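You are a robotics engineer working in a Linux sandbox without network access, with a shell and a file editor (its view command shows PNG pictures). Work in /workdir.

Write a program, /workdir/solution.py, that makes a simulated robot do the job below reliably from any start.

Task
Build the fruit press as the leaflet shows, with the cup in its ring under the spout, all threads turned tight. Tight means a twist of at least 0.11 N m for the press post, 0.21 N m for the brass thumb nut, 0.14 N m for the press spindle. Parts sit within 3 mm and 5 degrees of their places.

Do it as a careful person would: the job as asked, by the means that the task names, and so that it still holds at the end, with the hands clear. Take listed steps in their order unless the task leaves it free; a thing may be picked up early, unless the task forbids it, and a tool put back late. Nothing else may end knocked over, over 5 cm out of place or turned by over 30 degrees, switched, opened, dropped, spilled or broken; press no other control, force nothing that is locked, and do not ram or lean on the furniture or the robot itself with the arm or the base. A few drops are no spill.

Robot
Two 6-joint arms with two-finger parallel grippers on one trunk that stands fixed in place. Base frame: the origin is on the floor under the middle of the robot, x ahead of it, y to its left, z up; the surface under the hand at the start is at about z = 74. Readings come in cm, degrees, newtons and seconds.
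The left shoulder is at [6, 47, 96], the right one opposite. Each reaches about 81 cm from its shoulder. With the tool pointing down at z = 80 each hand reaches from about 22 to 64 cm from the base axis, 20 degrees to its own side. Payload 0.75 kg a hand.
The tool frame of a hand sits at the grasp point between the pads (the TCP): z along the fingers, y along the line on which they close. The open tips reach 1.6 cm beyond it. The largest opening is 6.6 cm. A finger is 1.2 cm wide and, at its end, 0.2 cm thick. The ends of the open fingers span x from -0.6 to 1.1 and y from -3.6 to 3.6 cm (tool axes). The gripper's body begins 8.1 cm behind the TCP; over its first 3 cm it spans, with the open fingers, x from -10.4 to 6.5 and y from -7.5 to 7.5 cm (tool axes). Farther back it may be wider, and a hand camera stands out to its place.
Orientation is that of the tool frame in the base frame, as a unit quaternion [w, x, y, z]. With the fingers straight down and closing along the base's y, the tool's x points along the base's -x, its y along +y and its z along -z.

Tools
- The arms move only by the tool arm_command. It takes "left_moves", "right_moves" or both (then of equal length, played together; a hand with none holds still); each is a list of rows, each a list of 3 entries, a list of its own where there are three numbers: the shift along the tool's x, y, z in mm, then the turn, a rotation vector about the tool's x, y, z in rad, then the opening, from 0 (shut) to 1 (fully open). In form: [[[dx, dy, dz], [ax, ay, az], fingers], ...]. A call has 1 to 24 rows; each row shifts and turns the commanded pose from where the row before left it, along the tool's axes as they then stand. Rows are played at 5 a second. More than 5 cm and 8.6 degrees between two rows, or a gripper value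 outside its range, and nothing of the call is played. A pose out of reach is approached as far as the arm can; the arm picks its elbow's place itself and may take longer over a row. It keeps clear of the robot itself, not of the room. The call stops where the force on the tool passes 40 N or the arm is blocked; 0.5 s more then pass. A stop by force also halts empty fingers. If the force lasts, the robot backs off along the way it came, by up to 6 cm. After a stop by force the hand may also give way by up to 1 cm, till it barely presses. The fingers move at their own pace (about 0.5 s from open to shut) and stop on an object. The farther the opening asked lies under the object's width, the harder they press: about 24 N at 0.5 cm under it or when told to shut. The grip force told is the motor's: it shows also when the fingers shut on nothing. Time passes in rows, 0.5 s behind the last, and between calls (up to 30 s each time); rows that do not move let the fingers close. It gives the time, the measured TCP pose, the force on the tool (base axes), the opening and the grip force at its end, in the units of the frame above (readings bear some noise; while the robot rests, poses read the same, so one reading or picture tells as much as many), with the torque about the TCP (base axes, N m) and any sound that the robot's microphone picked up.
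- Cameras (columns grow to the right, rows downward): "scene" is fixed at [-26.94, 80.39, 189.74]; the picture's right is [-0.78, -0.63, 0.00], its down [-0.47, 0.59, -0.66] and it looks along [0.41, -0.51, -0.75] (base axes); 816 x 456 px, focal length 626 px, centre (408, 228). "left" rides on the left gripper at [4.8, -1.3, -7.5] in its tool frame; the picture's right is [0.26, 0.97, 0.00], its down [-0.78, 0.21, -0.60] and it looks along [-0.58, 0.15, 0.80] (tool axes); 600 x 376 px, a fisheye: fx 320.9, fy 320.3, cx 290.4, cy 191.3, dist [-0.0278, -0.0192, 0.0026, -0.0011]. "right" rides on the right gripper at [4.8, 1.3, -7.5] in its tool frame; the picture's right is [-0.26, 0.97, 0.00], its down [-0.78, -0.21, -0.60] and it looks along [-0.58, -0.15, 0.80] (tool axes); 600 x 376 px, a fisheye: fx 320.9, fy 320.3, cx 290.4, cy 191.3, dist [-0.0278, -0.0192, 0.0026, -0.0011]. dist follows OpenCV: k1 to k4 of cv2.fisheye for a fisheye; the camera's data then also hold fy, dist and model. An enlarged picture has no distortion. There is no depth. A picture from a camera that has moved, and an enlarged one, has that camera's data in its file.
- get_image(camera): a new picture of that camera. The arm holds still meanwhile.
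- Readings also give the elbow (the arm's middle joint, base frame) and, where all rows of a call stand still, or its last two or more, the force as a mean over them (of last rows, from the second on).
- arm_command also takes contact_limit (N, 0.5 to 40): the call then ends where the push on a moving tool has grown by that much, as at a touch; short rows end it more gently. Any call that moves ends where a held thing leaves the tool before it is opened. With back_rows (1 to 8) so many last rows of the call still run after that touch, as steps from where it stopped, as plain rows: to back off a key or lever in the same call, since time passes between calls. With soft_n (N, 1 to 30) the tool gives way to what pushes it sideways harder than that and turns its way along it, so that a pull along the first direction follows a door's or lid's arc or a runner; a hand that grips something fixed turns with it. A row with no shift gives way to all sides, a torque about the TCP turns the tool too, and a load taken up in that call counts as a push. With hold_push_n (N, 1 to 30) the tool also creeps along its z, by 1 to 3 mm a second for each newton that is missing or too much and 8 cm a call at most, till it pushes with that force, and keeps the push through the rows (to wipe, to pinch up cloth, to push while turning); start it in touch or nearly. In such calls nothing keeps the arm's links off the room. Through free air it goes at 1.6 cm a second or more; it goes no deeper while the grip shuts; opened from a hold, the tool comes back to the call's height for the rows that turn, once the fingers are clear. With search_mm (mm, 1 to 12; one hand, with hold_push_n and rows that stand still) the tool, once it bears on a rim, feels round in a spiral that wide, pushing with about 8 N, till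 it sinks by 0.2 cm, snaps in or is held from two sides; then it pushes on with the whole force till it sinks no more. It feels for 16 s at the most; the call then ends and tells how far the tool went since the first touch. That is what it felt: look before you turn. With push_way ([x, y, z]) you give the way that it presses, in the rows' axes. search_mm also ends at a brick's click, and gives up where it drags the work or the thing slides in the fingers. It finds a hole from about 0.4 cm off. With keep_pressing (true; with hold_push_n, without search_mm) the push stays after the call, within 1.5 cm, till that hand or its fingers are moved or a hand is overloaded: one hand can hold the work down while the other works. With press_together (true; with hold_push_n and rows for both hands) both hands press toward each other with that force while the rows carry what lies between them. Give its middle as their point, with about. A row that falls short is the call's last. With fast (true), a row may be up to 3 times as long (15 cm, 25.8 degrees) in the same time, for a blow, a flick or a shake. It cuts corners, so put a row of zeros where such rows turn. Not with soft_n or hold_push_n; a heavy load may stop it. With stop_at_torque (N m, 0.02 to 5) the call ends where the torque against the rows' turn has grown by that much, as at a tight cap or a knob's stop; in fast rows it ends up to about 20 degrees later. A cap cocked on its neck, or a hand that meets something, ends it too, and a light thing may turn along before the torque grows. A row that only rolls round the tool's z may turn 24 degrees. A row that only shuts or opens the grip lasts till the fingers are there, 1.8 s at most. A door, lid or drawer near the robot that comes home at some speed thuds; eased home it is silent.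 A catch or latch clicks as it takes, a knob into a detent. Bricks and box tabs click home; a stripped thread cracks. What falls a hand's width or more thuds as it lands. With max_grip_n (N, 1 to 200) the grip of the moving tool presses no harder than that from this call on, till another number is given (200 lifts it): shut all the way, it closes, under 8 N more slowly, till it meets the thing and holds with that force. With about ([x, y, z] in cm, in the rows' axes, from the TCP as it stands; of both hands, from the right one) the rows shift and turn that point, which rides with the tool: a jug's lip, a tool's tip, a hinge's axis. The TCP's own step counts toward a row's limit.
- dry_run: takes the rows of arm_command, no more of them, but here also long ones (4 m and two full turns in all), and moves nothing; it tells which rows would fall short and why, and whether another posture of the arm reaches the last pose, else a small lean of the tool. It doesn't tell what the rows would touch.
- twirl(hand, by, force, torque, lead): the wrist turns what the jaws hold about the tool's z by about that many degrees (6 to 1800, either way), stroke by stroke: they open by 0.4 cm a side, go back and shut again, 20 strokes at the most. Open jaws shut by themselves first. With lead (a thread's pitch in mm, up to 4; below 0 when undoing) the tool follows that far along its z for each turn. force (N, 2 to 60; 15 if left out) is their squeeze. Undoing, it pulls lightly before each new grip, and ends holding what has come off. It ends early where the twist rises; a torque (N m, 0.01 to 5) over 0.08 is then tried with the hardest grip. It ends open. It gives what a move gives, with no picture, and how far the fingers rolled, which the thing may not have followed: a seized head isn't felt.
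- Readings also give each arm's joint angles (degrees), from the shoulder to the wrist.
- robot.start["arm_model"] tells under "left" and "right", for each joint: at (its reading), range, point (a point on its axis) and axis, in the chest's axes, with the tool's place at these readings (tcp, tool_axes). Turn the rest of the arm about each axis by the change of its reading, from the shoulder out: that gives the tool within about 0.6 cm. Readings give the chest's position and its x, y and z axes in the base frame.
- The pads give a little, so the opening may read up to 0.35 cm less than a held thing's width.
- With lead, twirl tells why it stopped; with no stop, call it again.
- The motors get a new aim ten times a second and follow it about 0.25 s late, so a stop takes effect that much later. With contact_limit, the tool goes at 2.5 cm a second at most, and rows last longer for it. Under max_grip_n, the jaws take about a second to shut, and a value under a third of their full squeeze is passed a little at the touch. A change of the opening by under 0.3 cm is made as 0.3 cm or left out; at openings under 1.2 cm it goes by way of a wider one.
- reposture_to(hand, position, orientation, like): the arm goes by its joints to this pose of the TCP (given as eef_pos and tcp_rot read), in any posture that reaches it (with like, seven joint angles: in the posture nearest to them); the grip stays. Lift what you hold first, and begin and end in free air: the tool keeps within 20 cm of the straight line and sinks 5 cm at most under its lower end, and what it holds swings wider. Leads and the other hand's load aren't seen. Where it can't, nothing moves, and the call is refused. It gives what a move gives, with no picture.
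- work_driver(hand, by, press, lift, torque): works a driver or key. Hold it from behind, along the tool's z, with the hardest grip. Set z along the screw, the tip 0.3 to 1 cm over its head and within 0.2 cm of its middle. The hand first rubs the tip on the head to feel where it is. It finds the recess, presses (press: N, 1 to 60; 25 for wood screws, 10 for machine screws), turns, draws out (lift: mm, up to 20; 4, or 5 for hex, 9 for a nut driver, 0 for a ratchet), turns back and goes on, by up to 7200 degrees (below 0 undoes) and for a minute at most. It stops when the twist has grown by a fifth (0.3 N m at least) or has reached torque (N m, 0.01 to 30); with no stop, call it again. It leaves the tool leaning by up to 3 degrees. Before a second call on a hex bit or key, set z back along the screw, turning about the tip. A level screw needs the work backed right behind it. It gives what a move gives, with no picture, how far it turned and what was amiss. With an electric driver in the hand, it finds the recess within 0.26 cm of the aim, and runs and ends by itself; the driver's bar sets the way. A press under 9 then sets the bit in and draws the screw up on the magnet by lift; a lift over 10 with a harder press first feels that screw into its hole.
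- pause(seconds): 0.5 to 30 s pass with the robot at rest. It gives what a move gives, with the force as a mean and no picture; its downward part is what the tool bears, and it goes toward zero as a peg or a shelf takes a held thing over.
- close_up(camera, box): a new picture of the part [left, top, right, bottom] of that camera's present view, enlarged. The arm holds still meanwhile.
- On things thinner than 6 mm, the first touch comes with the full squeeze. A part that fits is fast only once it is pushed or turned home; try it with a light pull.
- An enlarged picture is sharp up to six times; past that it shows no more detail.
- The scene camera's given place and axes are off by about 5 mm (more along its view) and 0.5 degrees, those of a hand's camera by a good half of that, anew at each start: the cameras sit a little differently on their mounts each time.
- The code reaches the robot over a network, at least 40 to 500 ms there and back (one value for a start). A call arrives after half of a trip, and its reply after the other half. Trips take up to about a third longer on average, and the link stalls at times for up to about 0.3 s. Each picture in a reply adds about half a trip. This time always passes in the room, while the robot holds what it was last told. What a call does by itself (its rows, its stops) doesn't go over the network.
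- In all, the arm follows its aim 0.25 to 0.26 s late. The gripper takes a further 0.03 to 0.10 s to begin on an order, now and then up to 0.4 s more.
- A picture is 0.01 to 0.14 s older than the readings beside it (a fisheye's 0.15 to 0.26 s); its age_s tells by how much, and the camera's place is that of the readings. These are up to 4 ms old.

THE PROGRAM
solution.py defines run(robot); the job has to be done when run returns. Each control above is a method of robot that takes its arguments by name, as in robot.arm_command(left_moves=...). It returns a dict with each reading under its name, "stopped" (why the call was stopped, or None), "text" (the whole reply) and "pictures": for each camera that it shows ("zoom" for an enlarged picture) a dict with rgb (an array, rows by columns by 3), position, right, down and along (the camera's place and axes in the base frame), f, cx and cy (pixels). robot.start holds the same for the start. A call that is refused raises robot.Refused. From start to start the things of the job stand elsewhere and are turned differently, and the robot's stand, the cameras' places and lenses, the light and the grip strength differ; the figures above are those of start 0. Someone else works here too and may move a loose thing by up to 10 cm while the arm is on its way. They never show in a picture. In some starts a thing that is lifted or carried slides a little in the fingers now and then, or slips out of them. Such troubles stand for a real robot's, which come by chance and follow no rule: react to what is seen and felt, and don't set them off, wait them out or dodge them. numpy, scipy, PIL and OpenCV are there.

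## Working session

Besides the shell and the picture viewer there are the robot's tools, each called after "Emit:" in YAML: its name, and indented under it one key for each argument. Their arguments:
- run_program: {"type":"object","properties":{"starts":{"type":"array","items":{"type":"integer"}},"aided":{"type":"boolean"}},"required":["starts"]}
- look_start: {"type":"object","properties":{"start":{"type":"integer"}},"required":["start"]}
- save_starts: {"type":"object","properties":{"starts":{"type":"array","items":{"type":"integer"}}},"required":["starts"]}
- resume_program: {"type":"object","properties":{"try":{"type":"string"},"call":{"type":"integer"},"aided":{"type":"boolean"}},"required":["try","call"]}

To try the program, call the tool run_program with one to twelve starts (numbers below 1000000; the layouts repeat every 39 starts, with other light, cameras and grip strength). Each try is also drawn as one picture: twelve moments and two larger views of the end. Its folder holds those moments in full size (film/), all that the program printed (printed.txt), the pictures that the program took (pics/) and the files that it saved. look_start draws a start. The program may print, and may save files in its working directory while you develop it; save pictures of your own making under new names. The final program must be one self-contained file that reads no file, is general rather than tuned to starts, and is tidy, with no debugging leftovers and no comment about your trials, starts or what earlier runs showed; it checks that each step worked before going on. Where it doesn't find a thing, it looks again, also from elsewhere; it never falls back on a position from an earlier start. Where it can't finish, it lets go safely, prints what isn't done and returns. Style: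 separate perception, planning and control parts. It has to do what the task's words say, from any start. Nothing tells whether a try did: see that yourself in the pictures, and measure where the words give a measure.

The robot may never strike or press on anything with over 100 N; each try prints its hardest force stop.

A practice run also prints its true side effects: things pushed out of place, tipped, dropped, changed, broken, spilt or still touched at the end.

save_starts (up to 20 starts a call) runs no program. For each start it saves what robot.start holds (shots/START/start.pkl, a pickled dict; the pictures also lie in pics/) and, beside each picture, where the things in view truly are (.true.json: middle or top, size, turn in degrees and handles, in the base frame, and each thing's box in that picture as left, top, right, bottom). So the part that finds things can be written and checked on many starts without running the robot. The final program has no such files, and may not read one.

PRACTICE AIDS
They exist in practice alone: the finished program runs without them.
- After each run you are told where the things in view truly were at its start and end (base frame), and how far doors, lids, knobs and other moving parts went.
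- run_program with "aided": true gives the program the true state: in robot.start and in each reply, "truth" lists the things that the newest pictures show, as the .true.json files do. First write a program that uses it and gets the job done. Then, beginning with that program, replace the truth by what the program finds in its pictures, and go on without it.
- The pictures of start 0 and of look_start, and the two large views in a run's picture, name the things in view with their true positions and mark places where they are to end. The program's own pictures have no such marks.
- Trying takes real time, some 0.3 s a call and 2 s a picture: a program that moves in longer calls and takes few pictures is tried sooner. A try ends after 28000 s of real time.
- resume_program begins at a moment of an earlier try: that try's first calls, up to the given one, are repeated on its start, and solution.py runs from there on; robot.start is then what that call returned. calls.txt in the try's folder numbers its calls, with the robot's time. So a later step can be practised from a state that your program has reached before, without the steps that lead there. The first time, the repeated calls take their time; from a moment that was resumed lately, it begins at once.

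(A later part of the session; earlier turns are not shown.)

```bash
cd /workdir; cat src/f_planning.py
```

```text
# ======================================================================================================================
# Planning: free paths, viewpoints and grasps
# ======================================================================================================================

TAKING_GAP, SWEEP_GAP, RELEASE_GAP, LIFT = 0.55, 0.5, 0.3, 2.8
HANDOVER_COST, RELAY_COST, AWKWARD = 3.0, 9.0, 7.0


class Stuck(Exception):
    """A step cannot be done the way it was tried."""


class Space:
    """The room that one arm has among some solids, with some openings and perhaps a load (solids in the tool's frame)."""

    def __init__(self, chain, solids, opening=FULL_OPENING, load=()):
        self.chain, self.solids = chain, Solids(solids)
        self.groups = [*map(finger_balls, np.atleast_1d(opening)), body_balls(chain.hand) + [0, 0, 0, 0.2]]
        self.groups += [balls_in(load)] if load else []

    def clearance(self, joints, enough=3.0):
        """How far the arm keeps from everything in each posture; far below zero where it cannot take the posture."""
        result = np.full(len(joints), -9.0)
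        able = joint_room(joints) > -3
        if able.any():
            elbow, wrist, tool = self.chain.frames(joints[able])
            links = np.concatenate([moved(frame, np.outer(np.linspace(*ends, 6), UP))
                                    for frame, ends in ((elbow, (-20, 0)), (wrist, (-25, -3)))], 1)
            sets = [(moved(tool, balls[:, :3]), balls[:, 3]) for balls in self.groups] + [(links, 3.5)]
            result[able] = np.min([self.solids.clearance(*balls, enough) for balls in sets], 0)
        return result

    def route(self, start, goal, margin=2.5, upright=None):
        """A joint path that keeps the margin, or near its ends as much of it as the ends have; or None.

        On the way an axis of the tool may have to stay about upright."""
        ends = np.array([start, goal])
        places, rooms = self.chain.tool(ends)[:, :3, 3], self.clearance(ends, margin)

        def leans(path):
            return np.zeros(len(path)) if upright is None else np.arccos((self.chain.tool(path)[:, 2, :3] @ upright).clip(-1, 1))

        def free(path):
            away = norm(self.chain.tool(path)[:, None, :3, 3] - places, axis=2)
            needed = np.minimum((rooms - 0.15 * np.abs(rooms) - 0.1 + 0.15 * away).min(1), margin - 0.1)
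            return (self.clearance(path, margin) >= needed) & (leans(path) < leans(ends).max() + 0.35)

        def leg(first, second):
            return np.linspace(first, second, 2 + int(np.abs((second - first) * [1, 1, 1, 0.4, 0.4, 0.25]).max() / 1.2))

        if free(leg(start, goal)).all():
            return leg(start, goal)
        random = np.random.default_rng(0)
        lifted = [self.chain.joints_for(shift(z=rise) @ tool @ shift(z=-back))
                  for tool in self.chain.tool(ends) for rise, back in ((4, 0), (9, 0), (0, 5), (7, 5), (15, 8))]
        blends = [start + (goal - start) * share for share in (0, 0.3, 0.7, 1)]
        raised = [q + [0, -back, -up, 0, 0, 0] for q in blends for back, up in ((12, -5), (25, -8), (40, -15), (15, 15))]
        loose = start + (goal - start) * random.random((40, 1)) + random.normal([0, -25, 5, 0, 0, 0], 18, (40, 6))
        nodes = np.vstack([lifted, raised, loose])
        if upright is not None:
            tools = self.chain.tool(np.vstack([np.linspace(start, goal, 7)[1:-1], raised, loose[:20]]))
            nodes = np.vstack([nodes, self.chain.joints_for(np.array([righted(tool, upright) for tool in tools]))])
        nodes = nodes[joint_room(nodes) > 0]
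        nodes = np.vstack([ends, nodes[free(nodes)]])
        lengths = norm((nodes[:, None] - nodes) * [1, 1, 0.8, 0.3, 0.4, 0.3], axis=2) + 6
        checked = {}
        while len(checked) < 250:
            order = shortest_way(lengths)
            if not order:
                break
            for pair in zip(order, order[1:]):
                if pair not in checked:
                    checked[pair] = free(leg(*nodes[list(pair)])).all()
                if not checked[pair]:
                    lengths[pair] = lengths[pair[::-1]] = np.inf
                    break
            else:
                return np.vstack([leg(nodes[i], nodes[j]) for i, j in zip(order, order[1:])])
        return None


def righted(tool, axis):
    """A tool pose, turned about its TCP by as little as it takes for an axis of the tool to point up."""
    across = np.cross(axis, tool[2, :3])
    return tool @ from_twist([0, 0, 0, *(across / (norm(across) + 1e-9) * math.atan2(norm(across), axis @ tool[2, :3]))])


def shortest_way(lengths):
    """The nodes on the shortest way from node 0 to node 1."""
    costs, before = lengths[0].copy(), np.zeros(len(lengths), int)
    for _ in range(5):
        through = costs[:, None] + lengths
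        before = np.where(through.min(0) < costs, through.argmin(0), before)
        costs = np.minimum(costs, through.min(0))
    order = [1] if np.isfinite(costs[1]) else []
    while order and order[0] != 0:
        order.insert(0, int(before[order[0]]))
    return order


def viewpoints(space, target, distances, margin=3.0):
    """Postures in which the hand's camera has a point in clear view beyond the fingers, and their distances."""
    swing, tilt, roll, distance = grid(np.arange(-75, 76, 25), np.arange(0, 61, 12), np.arange(-150, 151, 30), distances)
    tools = pointing((0, 0, 0), space.chain.bearing_to(target) + swing, tilt, roll)
    sight = np.array([-0.1, 0.05 * space.chain.side, 1.0])
    tools[:, :3, 3] = target - np.einsum("nij,nj->ni", tools[:, :3, :3], space.chain.mount[:3, 3] + np.outer(distance, sight))
    joints = space.chain.joints_for(tools)
    able = np.flatnonzero(joint_room(joints) > 3)
    able = able[space.clearance(joints[able], margin) >= margin]
    return joints[able], distance[able]


def side_view(space, present, points, hiders, other_eye, across, avoid=()):
    """A posture from which a hand's camera sees some points well: from another side than another eye does, as nearly
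    as may be along a line across, and not from the places to avoid."""
    target, hiders = points.mean(0), Solids(hiders)
    postures = np.vstack([present, viewpoints(space, target, (24, 32), 5.0)[0]])
    cameras = space.chain.camera(postures)
    sights, other = cameras[:, :3, 3] - target, (other_eye - target) / norm(other_eye - target)
    ways = sights / norm(sights, axis=1, keepdims=True)
    merits = 40 * norm(np.cross(ways, other), axis=1).clip(None, 0.85) + 30 * np.abs(ways @ across).clip(None, 0.65)
    merits -= 0.7 * norm(sights, axis=1) + 0.08 * np.abs(postures - present).max(1)
    for place in avoid:
        merits -= 2 * (12 - norm(cameras[:, :3, 3] - place, axis=1)).clip(0)
    ahead = moved(inv(cameras[0]), target)
    in_view = ahead[2] > 15 and abs(ahead[0]) < 0.55 * ahead[2] and -0.95 < ahead[1] / ahead[2] < -0.1
    merits[0] += 8 if in_view and space.clearance(present[None], 4.0)[0] >= 4 else -np.inf
    best = np.argsort(-merits)[:120]
    merits = merits[best] - [50 * hiders.hide(camera[:3, 3], points).mean() for camera in cameras[best]]
    note("side view", merit=merits.max(), stay=best[merits.argmax()] == 0, sight=sights[best[merits.argmax()]], across=abs(ways[best[merits.argmax()]] @ across))
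    return postures[best[merits.argmax()]] if np.isfinite(merits.max()) else None


def way_up(chain, joints, height):
    """A joint path that takes the fingers straight up, swinging them out only as far as the arm's reach asks."""
    tool, path = chain.tool(joints), [joints]
    bearing, tilt = chain.bearing_to(tool[:3, 3]), 0
    for z in np.arange(tool[2, 3] + 1, height + 1):
        for tilt in np.arange(tilt, 90, 1.0):
            swung = turn("z", bearing) @ turn("y", -tilt) @ turn("z", -bearing) @ tool
            posture = chain.joints_for(pose((*tool[:2, 3], z), swung[:3, :3]))
            if posture[2] > 35 and posture[4] < 118:
                path.append(posture)
                break


def parking(hand):
    return DRAWN[hand].joints_for(pointing((30, 41 * SIDES[hand], 118), -14 * SIDES[hand], 10))


def posture_cost(joints):
    """Grows as a joint nears an end of its range or the arm straightens; endless where no room is left to correct."""
    room = joint_room(joints)
    return np.where(room < 3, np.inf, ((13 - room).clip(0) / 6) ** 2 + ((48 - joints[..., 2]).clip(0) / 14) ** 2)


def opening_for(width, gap):
    return min(FULL_OPENING, width + 2 * gap)


def grip_costs(chain, solids, grips, frames, away, gaps):
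    """The cost of each grip on a part in each of some poses: the hand, with some gaps at its pads, comes and goes
    along its fingers, the part along a shift that leads away."""
    tools = frames @ np.array([grip.tool for grip in grips])[:, None]
    widths, costs = (np.array([grip[k] for grip in grips])[:, None] for k in (1, 2))
    postures = [chain.joints_for(tools @ shift(z=-back)) for back in (0, 2, 5)]
    ends = [postures[0], postures[2], chain.joints_for(pose(away) @ tools)]
    costs = costs + np.max([posture_cost(joints) for joints in ends], 0) + 1.2 * (1 + tools[..., 2, 2])
    costs[np.ptp(ends, axis=0).max(-1) > 60] = np.inf
    for width in np.unique(widths):
        space, clear = Space(chain, solids, [opening_for(width, gap) for gap in gaps]), np.full(costs.shape, 0.6)
        for joints in postures:
            chosen = np.isfinite(costs) & (widths == width) & (clear > 0.05)
            clear[chosen] = np.minimum(clear[chosen], space.clearance(joints[chosen], 0.6))
        costs += np.where(clear > 0.05, ((0.6 - clear) / 0.4) ** 2, np.inf)
    return costs


def other_hand(hand):
    return "left" if hand == "right" else "right"


def putting_costs(chain, solids, shape, grips, target):
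    """The cost of each grip for each seat of a target and each way round that the part fits there."""
    return np.stack([cost + np.max([grip_costs(chain, solids, grips, seat @ turn("z", -turned) @ shape.symmetries,
                                               target.way_out(seat), (0, RELEASE_GAP)) for turned in {0, target.lead_in}], 0)
                     for seat, cost in zip(target.seats, target.costs)], 1)


def meeting(giver, taker, held, shape, costs, solids):
    """Where one hand, holding a part, can give it to the other, whose grips have some costs.

    Gives the cost of that, the giver's joints and the taker's grip, or None."""
    offers = []
    in_the_way = Solids(placed(held.tool, hand_solids(held.width, 2 * RELEASE_GAP))
                        + placed(held.tool @ shift(z=-3), hand_solids(held.width + 2 * RELEASE_GAP)))
    for k in np.argsort(costs)[:min(60, np.isfinite(costs).sum())]:
        grip = shape.grips[k]
        balls, tools = np.vstack([finger_balls(opening_for(grip.width, TAKING_GAP)), body_balls(taker.hand)]), shape.symmetries @ grip.tool
        room = np.min([in_the_way.clearance(moved(tools @ shift(z=-back), balls[:, :3]), balls[:, 3], 1.5) for back in (0, 3)], 0)
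        offers += [Grip(tool, grip.width, costs[k] + 1.5 - free) for tool, free in zip(tools, room) if free > 0.3]
    offers = sorted(offers, key=lambda grip: grip.cost)[:150]
    x, y, z, swing, tilt, roll = grid((29, 37), (-9, 0, 9), (106,), (-45, -20, 0, 20, 45), (5, 20, 35, 50, 65), (-75, -45, -20, 0, 20, 45, 75))
    tools = pointing(np.c_[x, y, z], swing - 60 * giver.side, tilt, roll)
    postures = giver.joints_for(tools)
    ease = posture_cost(postures) + posture_cost(giver.joints_for(tools @ shift(z=-5)))
    postures, frames, ease = postures[ease < 2], tools[ease < 2] @ inv(held.tool), ease[ease < 2]
    if not offers:
        return None
    takes = frames @ np.array([grip.tool for grip in offers])[:, None]
    totals = np.array([grip.cost for grip in offers])[:, None] + ease + 3 * (1 - np.abs(frames[:, 2, 2]))
    totals += np.maximum(posture_cost(taker.joints_for(takes)), posture_cost(taker.joints_for(takes @ shift(z=-5))))
    for offer, place in zip(*np.unravel_index(np.argsort(totals, axis=None)[:min(40, np.isfinite(totals).sum())], totals.shape)):
        giving = Space(giver, solids, held.width, placed(inv(held.tool), shape.solids))
        taking = Space(taker, solids + giver.solids(postures[place], held.width)[:2])
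        if min(giving.clearance(postures[place][None]), taking.clearance(taker.joints_for(takes[offer, place])[None])) > 2:
            return totals[offer, place], postures[place], offers[offer]
    return None


Pick = namedtuple("Pick", "cost hand part variant grip")


def plan_pick(world, parts, target):
    """The hand, the part out of some alike and the grip with which a target is best served: straight, by way of the
    other hand, or else by setting the part down for a new grip."""
    shape, target, picks, takes, puts = parts[0].shape, target.within(world.press), [], {}, {}
    variants = np.concatenate([shape.symmetries @ lean for lean in [np.eye(4), *shape.leans]])
    frames = np.concatenate([part.pose @ variants for part in parts])
    solids, gaps = (world.obstacles(parts), (0, TAKING_GAP)) if len(parts) == 1 else (world.obstacles(), (TAKING_GAP,))
    chains = world.calibration.chains
    for hand, chain in chains.items():
        takes[hand] = grip_costs(chain, solids, shape.grips, frames, LIFT * UP, gaps)
        takes[hand] += np.tile(np.arange(len(variants)) >= len(shape.symmetries), len(parts))
        puts[hand] = putting_costs(chain, world.obstacles(parts), shape, shape.grips, target).min((1, 2))
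        puts[hand][puts[hand] > AWKWARD - 1] = np.inf

    def pick(hand, k, cost):
        part, variant = divmod(takes[hand][k].argmin(), len(variants))
        return Pick(cost + takes[hand][k].min(), hand, parts[part], variants[variant], shape.grips[k])

    for hand in SIDES:
        k = (takes[hand].min(1) + puts[hand]).argmin()
        picks += [pick(hand, k, puts[hand][k]), pick(hand, takes[hand].min(1).argmin(), RELAY_COST)]
    for hand in SIDES:
        ease = takes[hand].min(1)
        for k in np.argsort(ease + np.random.default_rng(0).random(len(ease)))[:8]:
            if ease[k] + HANDOVER_COST + puts[other_hand(hand)].min() < min(pick.cost for pick in picks):
                met = meeting(chains[hand], chains[other_hand(hand)], shape.grips[k], shape, puts[other_hand(hand)], world.obstacles(parts))
                picks += [pick(hand, k, HANDOVER_COST + met[0])] if met else []
    return min(picks, key=lambda pick: pick.cost)


def free_spots(world, part):
    """Places on the bench, or on the board's front corners, at which a part can rest clear of all else."""
    shape = part.shape
    radius = norm(moved(shape.stance, shape.corners)[:, :2], axis=1).max()
    spots = standing(*grid(np.arange(radius - 20.5, 28, 3), np.arange(-57, 58, 3), 0))
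    if radius < 3.2:
        spots = np.concatenate([standing(-12, both(8.5), BOARD_TOP), spots])
    floor = np.stack(grid(np.arange(-15, 16.0), np.arange(-15, 16.0), 0.7), 1)
    floor, spots = floor[norm(floor, axis=1) < radius + 1], world.press @ spots
    return spots[Solids(world.obstacles([part])).clearance(moved(spots, floor), 0.5, 0.2) > 0.1]


def plan_rest(world, chain, part, grip, target):
    """The pose at which a hand should set its load down: close by, or where a target is then served best; or None."""
    shape, spots, rests = part.shape, free_spots(world, part), []
    middle = chain.stand[:3, 3] * [0, 0 if target else 0.5, 0] + [32, 0, TABLE]
    ways = turn("z", np.arange(0, 360, 15))[:, None] @ shape.stance @ shape.symmetries[::len(shape.symmetries) // 2]
    for spot in spots[np.argsort(norm(spots[:, :3, 3] - middle, axis=1))[::2]]:
        frames = spot @ ways.reshape(-1, 4, 4)
        costs = grip_costs(chain, world.obstacles([part]), [grip], frames, LIFT * UP, (RELEASE_GAP,))[0]
        if costs.min() < AWKWARD:
            resting = Part(part.name, shape)
            resting.pose = frames[costs.argmin()]
            rests.append((costs.min() + (plan_pick(world, [resting], target).cost if target else 0), resting.pose))
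        if len(rests) == 6:
            break
    return min(rests, key=lambda rest: rest[0], default=(0, None))[1]


class Sweep(namedtuple("Sweep", "merit hand hold tilt bearings")):
    """How a hand turns a round part: its tilt, and the bearings that it passes in one stroke, clockwise."""

    def tools(self, frames, bearings):
        return frames @ pinching((0, 0, self.hold.height), bearings, self.tilt, self.hold.depth)


def nimble(joints):
    """Whether postures are far enough from the ends of the joints' ranges and from a straight elbow or wrist."""
    return (joint_room(joints) > 4) & (joints[..., 2] > 36) & (joints[..., 4] > 18)


def longest_run(able, joints):
    """The indices of the longest stretch of a round of postures that an arm can pass in one go."""
    runs = [[]]
    for k in np.tile(np.arange(len(able)), 2):
        if not able[k] or np.abs(joints[k] - joints[k - 1]).max() > 15:
            runs.append([])
        runs[-1] += [k] * int(able[k])
    return max(runs, key=len)


def plan_sweep(chain, solids, frames, hold):
    """The best way for an arm to turn a part that sinks from the first pose to the last."""
    space, bearings, sweeps = Space(chain, solids, opening_for(hold.width, SWEEP_GAP)), np.arange(180, -180, -5.0), []
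    for tilt in range(-70, 71, 5):
        sweep = Sweep(0, chain.hand, hold, tilt, bearings)
        postures = [chain.joints_for(sweep.tools(frame, bearings)) for frame in frames]
        able = nimble(np.array(postures)).all(0)
        for joints in postures:
            able[able] = space.clearance(joints[able], 0.3) >= 0.3
        run = longest_run(able, postures[0])
        if len(run) > 4:
            span = 5 * (len(run) - 1)
            sweeps.append(sweep._replace(merit=min(span, 200) - abs(tilt), bearings=bearings[run[0]] - np.arange(0, span + 1, 5)))
    return max(sweeps, default=None)


class Crank(namedtuple("Crank", "merit hand bearing tilt swing first span")):
    """How shut fingers push the spindle's bar round: their bearing and tilt, the share of their way round by which
    that bearing swings along, the azimuth at which a stroke begins and its span.

    The angles of a stroke count clockwise from its beginning; the bar runs some degrees ahead of the fingers."""

    RADIUS, DIP, AHEAD, HOP = 3.3, 1.2, 28, shift(z=3.5)

    @property
    def finger(self):
        """The point of the tool that is level with the bar."""
        return PAD_MIDDLE, 0, FINGER_TIP - self.DIP / math.cos(math.radians(self.tilt))

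    def tools(self, foot, angles):
        """The tool's poses at some angles of a stroke, for a spindle whose foot is at a given place."""
        azimuths = self.first - np.asarray(angles)
        places = moved(standing(*foot, azimuths), (self.RADIUS, 0, BAR_HEIGHT))
        return pinching(places, self.bearing + self.swing * (azimuths - self.bearing - 180), self.tilt, FINGER_TIP - self.finger[2])

    def angle_of(self, tool, foot):
        x, y, _ = moved(tool, self.finger) - foot
        return wrapped(self.first - math.degrees(math.atan2(y, x)) - self.span / 2) + self.span / 2

    def way_at(self, angle):
        """The direction in which fingers at an angle have to push the bar."""
        return turn("z", self.first - angle - self.AHEAD - 90)[:3, 0]

    def entry(self, chain, spindle):
        """An early angle at which the fingers can come down beside the bar of a spindle with this pose, and their room."""
        angles, space = np.arange(0, 180, 5), Space(chain, placed(spindle, SPINDLE.solids[2:]), 0)
        tools = self.tools(spindle[:3, 3], angles)
        room = np.min([space.clearance(chain.joints_for(shift(z=rise) @ tools), 0.4) for rise in (0, 1, 2)], 0)
        best = (room - angles / 200).argmax()
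        return angles[best], room[best]


def plan_crank(chain, solids, top, home):
    """The best way for an arm to crank the spindle, whose foot sinks from one place to another.

    A stroke has to leave the bar so that the next one can begin behind its other end."""
    bearing, cranks = chain.bearing_to(top), []
    high, low = Space(chain, solids + placed(pose(top), SPINDLE.solids[:2]), 0), Space(chain, solids, 0)
    for tilt, swing, early, span in itertools.product(range(0, 61, 5), (0, 0.12), (75, 90, 105, 115), (215, 235)):
        crank = Crank(-tilt - 20 * swing - early / 10 - span / 5, chain.hand, bearing, tilt, swing, bearing + 180 + early, span)
        angles = np.arange(0, span + 1, 5)
        postures = chain.joints_for(np.array([crank.tools(top, angles), crank.tools(home, angles), Crank.HOP @ crank.tools(top, angles)]))
        if nimble(postures).all() and min(high.clearance(postures[0]).min(), low.clearance(postures[1]).min()) > 0.2:
            start, room = crank.entry(chain, standing(*top, crank.first - span - crank.AHEAD + 5))
            cranks += [crank._replace(merit=crank.merit + 100 * room)] if start == 0 else []
    return max(cranks, default=None)
```

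```bash
cd /workdir; cat src/e_scene.py
```

```text
# ======================================================================================================================
# Perception: what is where
# ======================================================================================================================

class Part:
    """A thing of the job. It stands free at a pose, or has a seat in a rack or the press, or is held in a hand.

    If it is missing, it has only the pose at which it was last seen."""

    def __init__(self, name, shape):
        self.name, self.shape = name, shape
        self.pose = self.rack = self.seat = self.target = self.taken_at = self.last_seen = None

    @property
    def solids(self):
        return [] if self.pose is None else placed(self.pose, self.shape.solids)


class World:
    """All that is known about the bench."""

    def __init__(self, calibration):
        self.calibration = calibration
        self.base = Part("base", BASE)
        self.stave_rack, self.post_rack = Part("stave rack", STAVE_RACK), Part("post rack", POST_RACK)
        self.staves = self._racked("stave", STAVE, self.stave_rack, STAVE_SEATS)
        self.posts = self._racked("post", POST, self.post_rack, POST_SEATS)
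        self.nuts = self._racked("nut", NUT, self.post_rack, NUT_SEATS)
        self.hoop, self.ram, self.yoke = Part("hoop", HOOP), Part("ram", RAM), Part("yoke", YOKE)
        self.spindle, self.cup, self.leaflet = Part("spindle", SPINDLE), Part("cup", CUP), Part("leaflet", LEAFLET)
        self.loose = [self.stave_rack, self.post_rack, self.hoop, self.ram, self.yoke, self.cup, self.leaflet, self.spindle]
        self.parts = [self.base, *self.loose, *self.staves, *self.posts, *self.nuts]
        self.surveyed = False

    @staticmethod
    def _racked(name, shape, rack, seats):
        parts = [Part(f"{name} {k + 1}", shape) for k in range(len(seats))]
        for part, seat in zip(parts, seats):
            part.rack, part.seat = rack, seat
        return parts

    @property
    def press(self):
        return self.calibration.press

    def contents(self, rack):
        return [part for part in self.parts if part.rack is rack]

    def shape_of(self, part):
        """A part's shape with whatever stands in it."""
        return part.shape.joined([(inner.shape, inner.seat) for inner in self.contents(part)])

    def put(self, part, frame):
        part.pose = frame
        for inner in self.contents(part):
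            inner.pose = None if frame is None else frame @ inner.seat

    def build_in(self, part, seat, target):
        part.rack, part.seat, part.pose, part.target = self.base, seat, self.press @ seat, target

    def take_out(self, part, frame):
        """Takes note that a part is in no seat, but has this pose."""
        part.rack = part.seat = part.target = None
        self.put(part, frame)

    def settle(self, part, frame, target):
        """Takes note of where a part is seen, in its place or not."""
        self.take_out(part, frame)
        if target.holds(part.shape, inv(self.press) @ frame):
            self.build_in(part, inv(self.press) @ frame, target)

    def lose(self, part, frame):
        part.last_seen = frame
        self.take_out(part, None)

    @property
    def missing(self):
        return [part for part in self.parts if part.last_seen is not None]

    def seated(self, target):
        return next((part for part in self.parts if part.target is target), None)

    def supply(self, shape):
        """The parts of a shape that are still to be built in; one that has come out of its rack goes first."""
        parts = [part for part in self.parts if part.shape is shape and not part.target]
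        return [part for part in parts if not part.rack][:1] or parts

    def part_solids(self, without=()):
        self.put(self.base, self.press)
        return [solid for part in self.parts if part not in without for solid in part.solids]

    def obstacles(self, without=()):
        """Everything that an arm has to keep off, with all the room that parts not yet found might fill."""
        x, y = self.press[:2, 3]
        solids = room_solids(self.press) + self.part_solids(without)
        solids += [tube(17, (0, 14), frame=standing(*part.last_seen[:2, 3], TABLE)) for part in self.missing]
        if not self.surveyed:
            solids.append(block((0, 200), both(200), (0, TABLE + 17)))
        if self.leaflet.pose is None:
            solids.append(block((x + 17, 200), (y - 60, y + 5), (0, TABLE + 27)))
        return solids


Finding = namedtuple("Finding", "pose support share")
NOTHING = Finding(np.eye(4), 0.0, 0.0)
UPRIGHT, LYING, FOUND = spread([0.6, 0.6, 0.12], [0.3, 0.3, 3]), spread([0.6, 0.6, 0.5], [10, 6, 4]), 0.42

# How far a load may be from where the fingers took it, ever wider: its slide, its lean toward a pad and its swing.
LOAD_DOUBTS = (0.25, 1.2, 3), (0.3, 1.2, 7), (0.6, 3, 14), (0.8, 5, 25)


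def footprint(picture, bench):
    """The middle and half sizes of the piece of the bench (lowest and highest corner) that a picture shows."""
    cells = np.stack([*grid(*(np.arange(bench[0][i], bench[1][i] + 1, 2.0) for i in (0, 1))), ], 1)
    cells = cells[picture.shows(np.eye(4), np.c_[cells, np.full(len(cells), TABLE + 2)])]
    return ((cells.min(0) + cells.max(0)) / 2, np.ptp(cells, axis=0) / 2 + 3) if len(cells) > 20 else None


def finding_in(picture, shape, guess, doubt):
    """How well a shape, fitted near a guess, agrees with the edges and colours of one picture."""
    fit = fit_shape([picture], shape, guess, doubt)
    share = fit.seen / len(shape.edges)
    return Finding(fit.pose, fit.support * min(1, 0.2 + colour_support(picture, shape, fit.pose)), share * (fit.seen >= 20))


def confirmed(pictures, shape, guess, doubt):
    """Fits a shape in each picture by itself, as the cameras' poses disagree a little, and blends what they find."""
    findings = [finding_in(picture, shape, guess, doubt) for picture in pictures]
    supports, shares = np.array([finding[1:] for finding in findings]).T
    weights = shares * supports ** 4 + 1e-9
    twist = weights @ to_twist(inv(guess) @ np.array([finding.pose for finding in findings])) / weights.sum()
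    return Finding(guess @ from_twist(twist), shares ** 2 @ supports / ((shares ** 2).sum() + 0.02), shares.sum())


def find_shape(pictures, shape, bench, taken=(), levels=(TABLE,), doubt=UPRIGHT, yaws=None):
    """The pose on a piece of the bench, clear of some solids, at which a shape agrees best with some pictures."""
    leads, taken, balls = [], Solids(taken), balls_in(shape.solids)
    for picture in pictures:
        area = footprint(picture, bench)
        for level in levels if area else ():
            leads += [(*lead, picture) for lead in likely_places(picture, shape, area, yaws, level, count=3)]
    leads = [lead for lead in leads if (bench[0] < lead[1][:2, 3]).all() and (lead[1][:2, 3] < bench[1]).all()
             and taken.clearance(moved(lead[1], balls[:, :3])[None], balls[:, 3], 1) > -1.3]
    findings = [finding_in(picture, shape, guess, doubt) for _, guess, picture in sorted(leads, key=lambda lead: -lead[0])[:10]]
    distinct = []
    for finding in sorted(findings, key=lambda finding: -finding.support * finding.share / (finding.share + 0.1)):
        if len(distinct) < 3 and all(norm(finding.pose[:3, 3] - other[:3, 3]) > 1.5 for other in distinct):
            distinct.append(finding.pose)
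    return max((confirmed(pictures, shape, guess, doubt) for guess in distinct), key=lambda found: found.support, default=NOTHING)


class Eyes:
    """Takes pictures with the hands' cameras and keeps the calibration and the world up to date with them."""

    def __init__(self, robot, world, arms):
        self.robot, self.world, self.arms, self.calibration = robot, world, arms, world.calibration
        self.zoom = Zoom(robot.start["pictures"]["left"])
        self.scene = self.press_in_scene = None

    def _aim(self, picture, without=()):
        """Gives a picture its camera's true pose and all that may hide something from it, but for some parts."""
        without = [inner for part in without for inner in (part, *self.world.contents(part))]
        if picture.anchored is None:
            picture.camera = self.arms[picture.hand].chain.camera(picture.joints)
        else:
            picture.camera = self.world.press @ picture.anchored
        picture.hiders = picture.robot_solids + room_solids(self.world.press)[1:2] + self.world.part_solids(without)
        picture.hiders += [solid for part, solids in picture.loads if part not in without for solid in solids]
        return picture

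    def photograph(self, hand, points, margin=0.04, without=()):
        """An enlarged picture that holds some points."""
        arm, mount = self.arms[hand], self.arms[hand].chain.mount
        box = self.zoom.box_for(moved(inv(arm.tool @ mount), points), margin)
        picture = Picture(self.robot.close_up(camera=hand, box=box)["pictures"]["zoom"])
        picture.hand, picture.joints, picture.anchored = hand, arm.joints, None
        for sign in (1, -1):
            picture.cover(moved(inv(mount), finger_corners(arm.width, sign, (1.7, -4.4, -5.6))), 0.012 * picture.focal)
        picture.robot_solids = [solid for other in self.arms.values() if other is not arm
                                for solid in other.solids]
        picture.loads = [(other.load, other.load_solids) for other in self.arms.values() if other.load]
        return self._aim(picture, without)

    def _from_scene(self, data):
        """A picture of the scene camera, with the arms covered up."""
        picture = Picture(data)
        for solid in (solid for arm in self.arms.values() for solid in arm.solids):
            picture.cover(moved(inv(picture.camera), corners_of(solid)), 1)
        picture.hand, picture.robot_solids, picture.loads = "scene", [], []
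        return picture

    def overview(self, reply):
        """Finds the press roughly in the picture of the scene camera. Tells whether that worked."""
        self.scene = self._from_scene(reply["pictures"]["scene"])
        found = find_shape([self.scene], BASE, np.array([(25, -25), (72, 35)]), doubt=spread([1, 1, 0.3], [0.4, 0.4, 3]),
                           yaws=np.arange(-20, 21, 4.0))
        if found.support > 0.25:
            self.calibration.expect(found.pose[:2, 3], 2.0 if found.support > 0.55 else 4.0)
        return found.support > 0.55

    def align_scene(self):
        """Measures where the scene camera takes the press to be, once the press's true place is known."""
        self.press_in_scene = press = self.world.press
        fit = fit_shape([self.overlook(press[:3, 3], 18)], BASE, press, spread([1.5, 1.5, 0.7], [0.4, 0.4, 1]))
        note("scene", support=fit.support, err=to_twist(inv(press) @ fit.pose))
        if fit.support > 0.5:
            self.press_in_scene = fit.pose

    def overlook(self, place, within):
        """An enlarged piece of the scene camera's view that shows the bench round a place."""
        points = corners_of(block(both(within), both(within), (0, within), standing(*place[:2], TABLE)))
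        pixels = self.scene.pixels(moved(inv(self.scene.stated), points)).clip(0, self.scene.size).astype(int)
        box = [*pixels.min(0).tolist(), *pixels.max(0).tolist()]
        picture = self._from_scene(self.robot.close_up(camera="scene", box=box)["pictures"]["zoom"])
        picture.anchored = inv(self.press_in_scene) @ picture.stated
        return picture

    def sight_press(self, hand):
        """Looks at the press and calibrates with it. Tells whether it was seen."""
        calibration, arm = self.calibration, self.arms[hand]
        doubt = calibration.doubt(hand, arm.joints)
        off = math.sqrt(np.trace(doubt[:3, :3])) + 10 * math.sqrt(np.trace(doubt[3:, 3:]))
        corners = [corners_of(solid) for solid in BASE.solids if off > 0.3 or solid[0][2, 3] > 2]
        picture = self.photograph(hand, moved(calibration.press, np.vstack(corners)), 0.02 + min(0.3, off / 50), [self.world.base])
        fit = fit_shape([picture], BASE, calibration.press, 2 * doubt)
        if fit.support < 0.7 and off > 0.25:
            area, yaws = (calibration.press[:3, 3], min(30, 3 + 2 * off)), yaw_of(calibration.press) + np.arange(-9, 10, 3.0)
            leads = [lead for lift in (-3, -1.5, 0, 1.5, 3) for lead in likely_places(picture, BASE, area, yaws, TABLE + lift, 0.4, 2)]
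            fits = [fit_shape([picture], BASE, guess, spread(1, 3)) for _, guess in sorted(leads, key=lambda lead: -lead[0])[:3]]
            fit = max([fit, *fits], key=lambda fit: fit.support * (fit.seen >= 60))
        note("press", hand, off=off, support=fit.support, seen=fit.seen, err=to_twist(inv(calibration.press) @ fit.pose) * [1, 1, 1, 57, 57, 57], show=(picture, BASE, fit.pose), quiet=off < 0.3 and fit.support > 0.7)
        if fit.seen < 60 or fit.support < (0.7 if off > 0.25 else 0.55):
            return False
        calibration.add(hand, arm.joints, inv(picture.camera) @ fit.pose, fit.information)
        return True

    def at_press(self, hand, points):
        """A close picture of some points by the press, its camera anchored to the press as it shows there."""
        world, picture = self.world, self.photograph(hand, points, 0.15, [self.world.base])
        shape, doubt = world.shape_of(world.base), self.calibration.doubt(hand, picture.joints)
        fit = fit_shape([picture], shape, world.press, 3 * doubt)
        note("anchor", hand, support=fit.support, seen=fit.seen, err=to_twist(inv(world.press) @ fit.pose) * [1, 1, 1, 57, 57, 57], show=(picture, shape, fit.pose))
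        if fit.seen >= 40 and fit.support > 0.45:
            seen = inv(picture.camera) @ fit.pose
            if fit.support > 0.6:
                self.calibration.add(hand, picture.joints, seen, fit.information)
            picture.anchored = inv(seen)
        return picture

    def measure(self, part, pictures, guess, doubts):
        """The pose of a part that is about where it is guessed to be, or None. A wider doubt has to pay off."""
        pictures, fit = [self._aim(picture, [part]) for picture in pictures], None
        for doubt in doubts:
            if fit is None or fit.support < 0.75:
                wider = fit_shape(pictures, part.shape, guess, doubt)
                fit = wider if fit is None or (wider.support > fit.support + 0.05 and wider.seen > 0.7 * fit.seen) else fit
        for picture in pictures:
            note("measure", part.name, picture.hand, support=fit.support, seen=fit.seen, err=to_twist(inv(guess) @ fit.pose) * [1, 1, 1, 57, 57, 57], show=(picture, part.shape, fit.pose))
        return fit.pose if fit.seen >= 12 and fit.support > part.shape.least_support else None

    def measure_load(self, arm, pictures):
        """Measures how a hand holds its load. Tells whether the load was seen."""
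        guess, pads = arm.load_pose, arm.tool @ shift(PAD_MIDDLE, 0, 1.0)
        seen = self.measure(arm.load, pictures, guess, [spread_about(guess, pads, [slide, 0.1, slide], [lean, swing, 1.2])
                                                        for slide, lean, swing in LOAD_DOUBTS])
        if seen is not None:
            arm.in_tool = inv(arm.tool) @ seen
        return seen is not None

    def locate(self, hand, part):
        """Looks closely at a part, and at the rack that it stands in. Tells whether it is still about there."""
        world = self.world
        picture = self.photograph(hand, moved(part.pose, part.shape.corners), 0.25 if part.rack else 0.1)
        if part.rack:
            stages = [(part.rack, world.shape_of(part.rack), [0.6, 0.6, 0.12], [0.3, 0.3, 3]),
                      (part, part.shape, [0.1, 0.1, 0.05], [1.5, 1.5, 2])]
        elif lean_of(part.pose) < 20:
            stages = [(part, part.shape, [0.6, 0.6, 0.12], [1, 1, 3])]
        else:
            stages = [(part, part.shape, [0.4, 0.4, 0.08], [1, 1, 3])]
        for seen, shape, shifts, degrees in stages:
            doubt = spread_about(seen.pose, pose(moved(seen.pose, seen.shape.middle)), shifts, degrees)
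            fit = fit_shape([self._aim(picture, [seen])], shape, seen.pose, doubt)
            note("locate", seen.name, support=fit.support, seen=fit.seen, err=to_twist(inv(seen.pose) @ fit.pose) * [1, 1, 1, 57, 57, 57], show=(picture, shape, fit.pose))
            if fit.seen < 12 or fit.support < part.shape.least_support - 0.05:
                return False
            world.put(seen, fit.pose)
        return True

    def locate_load(self, arm, holder):
        """The pose at which one hand's camera sees the other hand's load, or None."""
        guess, part = holder.load_pose, holder.load
        picture = self.photograph(arm.hand, moved(guess, part.shape.corners), 0.1)
        return self.measure(part, [picture], guess, [spread_about(guess, holder.tool, shifts, degrees)
                                                     for shifts, degrees in ((0.3, 2), (0.5, 5))])

    def scan(self, hand):
        """A wide picture of what lies beyond the fingers."""
        return self.photograph(hand, moved(self.arms[hand].chain.camera(self.arms[hand].joints), [(-0.65, -1.1, 1), (0.65, 0.2, 1)]), 0)

    def search(self, part, pictures, near=None, guesses=()):
        """The pose at which some pictures show a loose part: at a guessed one, near a place or anywhere; or None."""
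        world, middle = self.world, self.world.press[:2, 3]
        bench = (middle - [25, 63], middle + [40, 63]) if near is None else (near[:2] - 14, near[:2] + 14)
        pictures, taken = [self._aim(picture, [part]) for picture in pictures], world.part_solids([part, *world.contents(part)])
        findings = [confirmed(pictures, part.shape, guess, spread([0.4, 0.4, 0.4], [2, 2, 3])) for guess in guesses]
        levels = (TABLE, TABLE + BOARD_TOP)
        if part is world.spindle:
            findings.append(self._racked_spindle(pictures))
        else:
            yaws = np.arange(-40, 41, 2.0) if part is world.leaflet else None
            findings.append(find_shape(pictures, world.shape_of(part), bench, taken, levels[:1 + world.surveyed], yaws=yaws))
        for rest in part.shape.rests if world.surveyed or part is world.spindle else ():
            found = find_shape(pictures, part.shape.laid(rest), bench, taken, levels, LYING)
            findings.append(found._replace(pose=found.pose @ rest))
        found = max(findings, key=lambda found: found.support)
        note("search", part.name, supports=np.array([f.support for f in findings]), at=found.pose[:3, 3], yaw=yaw_of(found.pose), lean=lean_of(found.pose), show=(pictures[-1], part.shape, found.pose) if world.surveyed else None)
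        return found.pose if found.support > FOUND else None

    def _racked_spindle(self, pictures):
        if self.world.post_rack.pose is None:
            return NOTHING
        upright, doubt = self.world.post_rack.pose @ SPINDLE_SEAT, spread([0.4, 0.4, 0.15], [1, 1, 10])
        picture = max(pictures, key=lambda picture: picture.shows(upright, SPINDLE.edges[:, :3]).sum())
        turned = [finding_in(picture, SPINDLE, upright @ turn("z", yaw), doubt) for yaw in range(0, 180, 20)]
        return confirmed(pictures, SPINDLE, max(turned, key=lambda found: found.support).pose, doubt)
```

```bash
cd /workdir; export OMP_NUM_THREADS=1 OPENBLAS_NUM_THREADS=1; cat dev/t71.py; python dev/t71.py runs/037_start35 right 545 566; cat dev/e30.py; cat dev/harness.py
```

```text
exec(open('/workdir/dev/lib.py').read())
np.set_printoptions(suppress=True,linewidth=220,precision=2)
def commands(folder,hand):
    T=None; out=[]
    for i,(n,kw,e) in enumerate(read_calls(folder)):
        if n=='reposture_to' and kw['hand']==hand:
            T=tool_reading({hand+'_tcp_rot':kw['orientation'],hand+'_eef_pos':kw['position']},hand)
        elif n=='arm_command' and hand+'_moves' in kw and T is not None:
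            if e.get('stopped'): T=None; continue
            T0=T
            for r in kw[hand+'_moves']: T=T@from_twist([*(np.array(r[0])/10),*r[1]])
            q=joint_reading(e,hand); out.append((i+1,q,DRAWN[hand].joints_for(T),DRAWN[hand].joints_for(T0),e))
    return out
if __name__=='__main__':
  folder,hand,a,b=sys.argv[1],sys.argv[2],int(sys.argv[3]),int(sys.argv[4])
  for n,q,c,c0,e in commands(folder,hand):
    if a<=n<=b: print(n,q.round(1),'cmd-q',wrapped(c-q),'model',usual_trail(hand,q)[:,1:3].T.ravel(),'dcmd',(c-c0)[1:3].round(1))
545 [ 47.6  37.5  63.8  19.2  63.7 -60.6] cmd-q [ 0.02 -2.27  0.18  0.42 -0.43  0.81] model [-2.11 -0.36 -0.92  0.02] dcmd [-16.  27.]
546 [ 45.8  51.7  37.6  22.4  89.5 -89.3] cmd-q [-0.14 -0.6  -0.57  0.73 -0.02 -0.31] model [-2.2  -0.38 -0.89  0.04] dcmd [ 16. -27.]
547 [ 45.8  52.1  36.9  22.3  90.1 -89.3] cmd-q [-0.15 -0.96  0.13  0.76 -0.58 -0.34] model [-2.2  -0.38 -0.89  0.04] dcmd [0. 0.]
548 [ 47.7  37.8  63.2  18.9  64.3 -60.6] cmd-q [-0.07 -2.57  0.78  0.75 -1.04  0.84] model [-2.11 -0.36 -0.92  0.02] dcmd [-15.9  27. ]
549 [ 45.9  51.3  38.4  22.2  89.1 -89.4] cmd-q [-0.21 -0.21 -1.34  0.84  0.41 -0.26] model [-2.2  -0.37 -0.89  0.04] dcmd [ 15.9 -26.9]
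550 [ 45.8  51.8  37.6  22.4  89.6 -89.4] cmd-q [-0.15 -0.65 -0.54  0.64 -0.1  -0.22] model [-2.2  -0.38 -0.89  0.04] dcmd [0. 0.]
551 [ 46.1  49.1  42.6  22.   85.5 -86.2] cmd-q [-0.08 -2.64  0.67  0.52 -0.78  0.58] model [-2.19 -0.37 -0.89  0.03] dcmd [-4.7  6.1]
552 [ 46.   46.6  47.3  22.1  81.4 -82.6] cmd-q [-0.24 -2.56  0.52  0.81 -0.73  0.73] model [-2.17 -0.37 -0.9   0.03] dcmd [-2.4  4.5]
553 [ 46.4  44.3  51.4  21.5  77.3 -78.7] cmd-q [-0.15 -2.44  0.39  0.7  -0.53  0.81] model [-2.16 -0.37 -0.9   0.03] dcmd [-2.2  4. ]
554 [ 46.5  42.8  54.2  21.4  74.4 -74.9] cmd-q [-0.26 -2.87  1.14  0.92 -1.28  1.13] model [-2.15 -0.37 -0.91  0.02] dcmd [-1.9  3.6]
555 [ 46.9  40.5  58.4  20.8  69.9 -69.9] cmd-q [-0.09 -2.31  0.14  0.59 -0.22  0.55] model [-2.13 -0.36 -0.91  0.02] dcmd [-1.7  3.2]
556 [ 47.2  39.   61.1  20.1  66.8 -65. ] cmd-q [-0.05 -2.43  0.34  0.56 -0.45  0.3 ] model [-2.12 -0.36 -0.92  0.02] dcmd [-1.6  2.9]
557 [ 47.7  37.7  63.4  18.8  64.1 -60.4] cmd-q [-0.09 -2.51  0.6   0.84 -0.81  0.63] model [-2.11 -0.36 -0.92  0.02] dcmd [-1.4  2.5]
558 [ 47.7  37.6  63.6  18.8  64.  -59.6] cmd-q [-0.12 -2.42  0.38  0.84 -0.72 -0.2 ] model [-2.11 -0.36 -0.92  0.02] dcmd [0. 0.]
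559 [ 45.9  52.   37.2  22.3  89.9 -89.3] cmd-q [-0.23 -0.78 -0.17  0.81 -0.3  -0.33] model [-2.2  -0.38 -0.89  0.04] dcmd [ 16. -27.]
560 [ 45.2  52.2  33.3  22.2  93.4 -88.3] cmd-q [-0.3  -0.47 -1.03  0.85  0.27  0.  ] model [-2.2  -0.37 -0.88  0.04] dcmd [ 0.6 -4.7]
561 [ 44.1  54.   25.1  22.4  99.5 -86.5] cmd-q [-0.26 -0.27 -1.15  0.85  0.35  0.21] model [-2.2  -0.37 -0.87  0.04] dcmd [ 2.  -8.3]
564 [  30.4    9.7  143.8   59.3   32.2 -114.6] cmd-q [-0.23 -0.64  0.34  2.   -0.21 -1.79] model [-1.01 -0.14 -0.59  0.18] dcmd [-44.7 120.2]
566 [  33.9   16.5  143.1   71.6   28.9 -124.8] cmd-q [ 0.27  0.4  -0.72  1.55  0.13 -1.42] model [-1.04 -0.14 -0.54  0.2 ] dcmd [ 7.9 -1.8]
import traceback
def tr(robot,name):
    if 'truth' not in robot.last: return None
    o=[o for o in true_things(robot.last) if o['name']==name]
    return (o[0]['centre'],o[0]['yaw'],o[0]['tilt']) if o else None
_run,_install,_survey=run,Job.install,Job.survey
def _timed(f,name):
    def g(job,*a):
        t=job.robot.t; n=name(*a)
        try: f(job,*a)
        except Exception as e:
            print('\n FAIL',n,job.robot.n,end=' '); save_state(job,'stuck'+n)
            if not isinstance(e,(Stuck,job.robot.Refused)): print(traceback.format_exc()[-1100:])
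            raise
        print(n,'%d'%(job.robot.t-t),end='; '); save_state(job,n); note('DONE',n)
    return g
Job.install=_timed(_install,lambda s,t:t.name.replace('stave at ','s').replace(' degrees','').replace(' ',''))
Job.survey=_timed(_survey,lambda:'survey')
def run(robot):
    NOTE['robot']=robot=Logged(robot); t0=time.process_time()
    _run(robot); print('\ncalls',robot.n,'cpu %d'%(time.process_time()-t0))
"""dev: logging proxy. exec'd after the src modules."""
import pickle,time,os,glob,json
class Logged:
    def __init__(s,robot,base=0):
        s.__dict__.update(_r=robot,calls=[],start=robot.start,Refused=robot.Refused,base=base,t=robot.start.get('t',0),last=robot.start)
    def __getattr__(s,name):
        if name.startswith('_'): raise AttributeError(name)
        f=getattr(s._r,name)
        def call(**kw):
            r=f(**kw); e={k:v for k,v in r.items() if k!='pictures'}
            e['pictures']={c:{**p,'rgb':cv2.imencode('.png',p['rgb'],[cv2.IMWRITE_PNG_COMPRESSION,1])[1]} for c,p in (r.get('pictures') or {}).items()}
            s.calls.append(name); s.t=r.get('t',s.t); s.last=r
            with open('calls.pkl','ab') as o: pickle.dump((name,kw,e),o)
            if r.get('stopped'): print(' STOP',s.n,r['stopped'].split('): ')[-1].replace('the force on the tool passed its limit at','F').replace('the ','')[:22],end='; ')
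            if r.get('heard'): print(' HEARD',s.n,r['heard'],end='; ')
            return r
        return call
    @property
    def n(s): return s.base+len(s.calls)
def read_calls(folder):
    out=[]
    with open(folder+'/calls.pkl','rb') as f:
        while True:
            try: out.append(pickle.load(f))
            except EOFError: return out
def unpack(e): return {**e,'pictures':{c:{**p,'rgb':cv2.imdecode(p['rgb'],1)} for c,p in e['pictures'].items()}}
NOTE={'robot':None,'k':0,'save':True,'all':False}
def note(*words,show=None,quiet=False,**values):
    r=NOTE['robot']; f=lambda v:('%.2f'%v if isinstance(v,float) else str(v.round(2) if isinstance(v,np.ndarray) else v))
    line=f"[{r.n if r else ''}] "+' '.join(map(str,words))+' '+' '.join(k+'='+f(v) for k,v in values.items())
    if show is not None and NOTE['save']:
        NOTE['k']+=1; os.makedirs('show',exist_ok=True); pic=show[0]; im=pic.rgb.copy()
        for shape,frame in zip(show[1::2],show[2::2]):
            P=shape.outline(moved(inv(frame),pic.camera[:3,3]))[0]; P=P[pic.shows(frame,P,shape.solids)]
            for u in pic.pixels(moved(inv(pic.camera)@frame,P)): cv2.circle(im,tuple(np.round(u*16).astype(int).tolist()),14,(0,255,255),-1,cv2.LINE_AA,4)
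        cv2.drawContours(im,cv2.findContours(pic.covered,cv2.RETR_EXTERNAL,cv2.CHAIN_APPROX_SIMPLE)[0],-1,(255,0,255),1)
        cv2.imwrite('show/%04d_%s.jpg'%(r.n if r else NOTE['k'],'_'.join(map(str,words)).replace(' ','')),im[...,::-1],[cv2.IMWRITE_JPEG_QUALITY,88])
    if NOTE['save']:
        with open('notes.txt','a') as o: o.write(line+'\n')
    if NOTE['all']: print(line)
def save_state(job,name):
    r=job.robot
    class P(pickle.Pickler):
        def persistent_id(s,o):
            if o is r: return 'robot'
            if isinstance(o,Zoom): return 'zoom'
            for k,v in globals().items():
                if isinstance(v,Shape) and v is o: return k
            if isinstance(o,Target):
                for k,(_,t) in enumerate(STEPS):
                    if t is o: return k
        def reducer_override(s,o):
            if type(o).__name__ in ('Job','Arm','World','Eyes','Part','Calibration','Chain'): return (dict,(),None,None,iter({**o.__dict__,'__cls':type(o).__name__}.items()))
            if isinstance(o,Picture) and o is not job.eyes.scene: return (type(None),())
            if isinstance(o,Picture): return (dict,(),None,None,iter({'__cls':'Picture',**{k:getattr(o,k) for k in ('stated','focal','centre','size')}}.items()))
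            if isinstance(o,tuple) and hasattr(o,'_fields'): return (dict,([('__nt',type(o).__name__),('v',list(o))],))
            return NotImplemented
    os.makedirs('state',exist_ok=True)
    with open(f'state/{r.n}_{name}.pkl','wb') as f: P(f).dump(job)
def load_state(path,robot):
    class U(pickle.Unpickler):
        def persistent_load(s,k): return STEPS[k][1] if isinstance(k,int) else robot if k=='robot' else Zoom(pickle.load(open('/workdir/shots/0/start.pkl','rb'))['pictures']['left']) if k=='zoom' else globals()[k]
    memo={}
    def fix(o):
        if id(o) in memo: return memo[id(o)]
        if isinstance(o,dict) and '__cls' in o:
            n=memo[id(o)]=object.__new__(globals()[o['__cls']]); n.__dict__.update({k:fix(v) for k,v in o.items() if k!='__cls'}); return n
        if isinstance(o,dict) and '__nt' in o: return globals()[o['__nt']](*map(fix,o['v']))
        if isinstance(o,dict): n=memo[id(o)]={}; n.update({k:fix(v) for k,v in o.items()}); return n
        if isinstance(o,list): n=memo[id(o)]=[]; n.extend(map(fix,o)); return n
        return o
    root=U(open(path,'rb')).load(); return fix(root)
def true_things(reply):
    t=reply['truth']; t=t.get('scene',t) if isinstance(t,dict) else t
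    return t['things'] if isinstance(t,dict) else t
def put_truth(W,things):
    by={}
    for o in things: by.setdefault(o['name'],[]).append(o)
    for name,p in (('basket hoop',W.hoop),('pressing ram',W.ram),('press yoke',W.yoke),('enamel juice cup',W.cup)):
        if name in by: o=by[name][0]; W.put(p,standing(*o['centre'][:2],74,o['yaw']+(0 if name!='basket hoop' else 0)))
    if len(by.get('oak stave',[]))==10: W.put(W.stave_rack,standing(*np.mean([o['centre'] for o in by['oak stave']],0)[:2],74,by['oak stave'][0]['yaw']))
    if 'press post' in by: o=by['press post'][0]; W.put(W.post_rack,standing(*o['centre'][:2],74,o['yaw'])@shift(10.5))
def pack_picture(p):
    d={k:v for k,v in p.__dict__.items() if k not in('light','colours','rgb','covered','loads')}
    return d,cv2.imencode('.png',p.rgb,[cv2.IMWRITE_PNG_COMPRESSION,1])[1],cv2.imencode('.png',p.covered)[1]
def unpack_picture(t):
    p=object.__new__(Picture); p.__dict__.update(t[0]); p.rgb=cv2.imdecode(t[1],1); p.covered=cv2.imdecode(t[2],0)
    p.light=cv2.GaussianBlur((p.rgb/np.float32(128))**np.float32(2.2),(0,0),0.8); return p
def dump_case(tag,pictures,**kw):
    if NOTE['save']:
        os.makedirs('cases',exist_ok=True); r=NOTE['robot']
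        pickle.dump(dict(kw,pictures=[pack_picture(p) for p in pictures]),open('cases/%04d_%s.pkl'%(r.n,tag.replace(' ','')),'wb'))
def load_case(path):
    c=pickle.load(open(path,'rb')); c['pictures']=[unpack_picture(t) for t in c['pictures']]; return c
_measure=Eyes.measure
def _dumping_measure(s,part,pictures,guess,*a,**k):
    out=_measure(s,part,pictures,guess,*a,**k); arm=[x for x in s.arms.values() if x.load is part]
    dump_case(('held_' if arm else 'placed_')+part.name,pictures,guess=guess,args=a,out=out,tool=arm[0].tool if arm else None,press=s.world.press); return out
Eyes.measure=_dumping_measure
class Replay:
    class Refused(Exception): pass
    class End(Exception): pass
    def __init__(s,folder,n): s.log=read_calls(folder); s.n=n; s.last=unpack(s.log[n-1][2]); s.start=s.last
    def __getattr__(s,name):
        if name.startswith('_'): raise AttributeError(name)
        def call(**kw):
            if s.n>=len(s.log) or s.log[s.n][0]!=name: raise s.End(f'{s.n} {name}')
            s.n+=1; s.last=unpack(s.log[s.n-1][2]); return s.last
        return call
def replay(folder,state):
    path=glob.glob(folder+'/state/'+state+'*')[0]
    r=NOTE['robot']=Replay(folder,int(os.path.basename(path).split('_')[0])); return r,load_state(path,r)
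```

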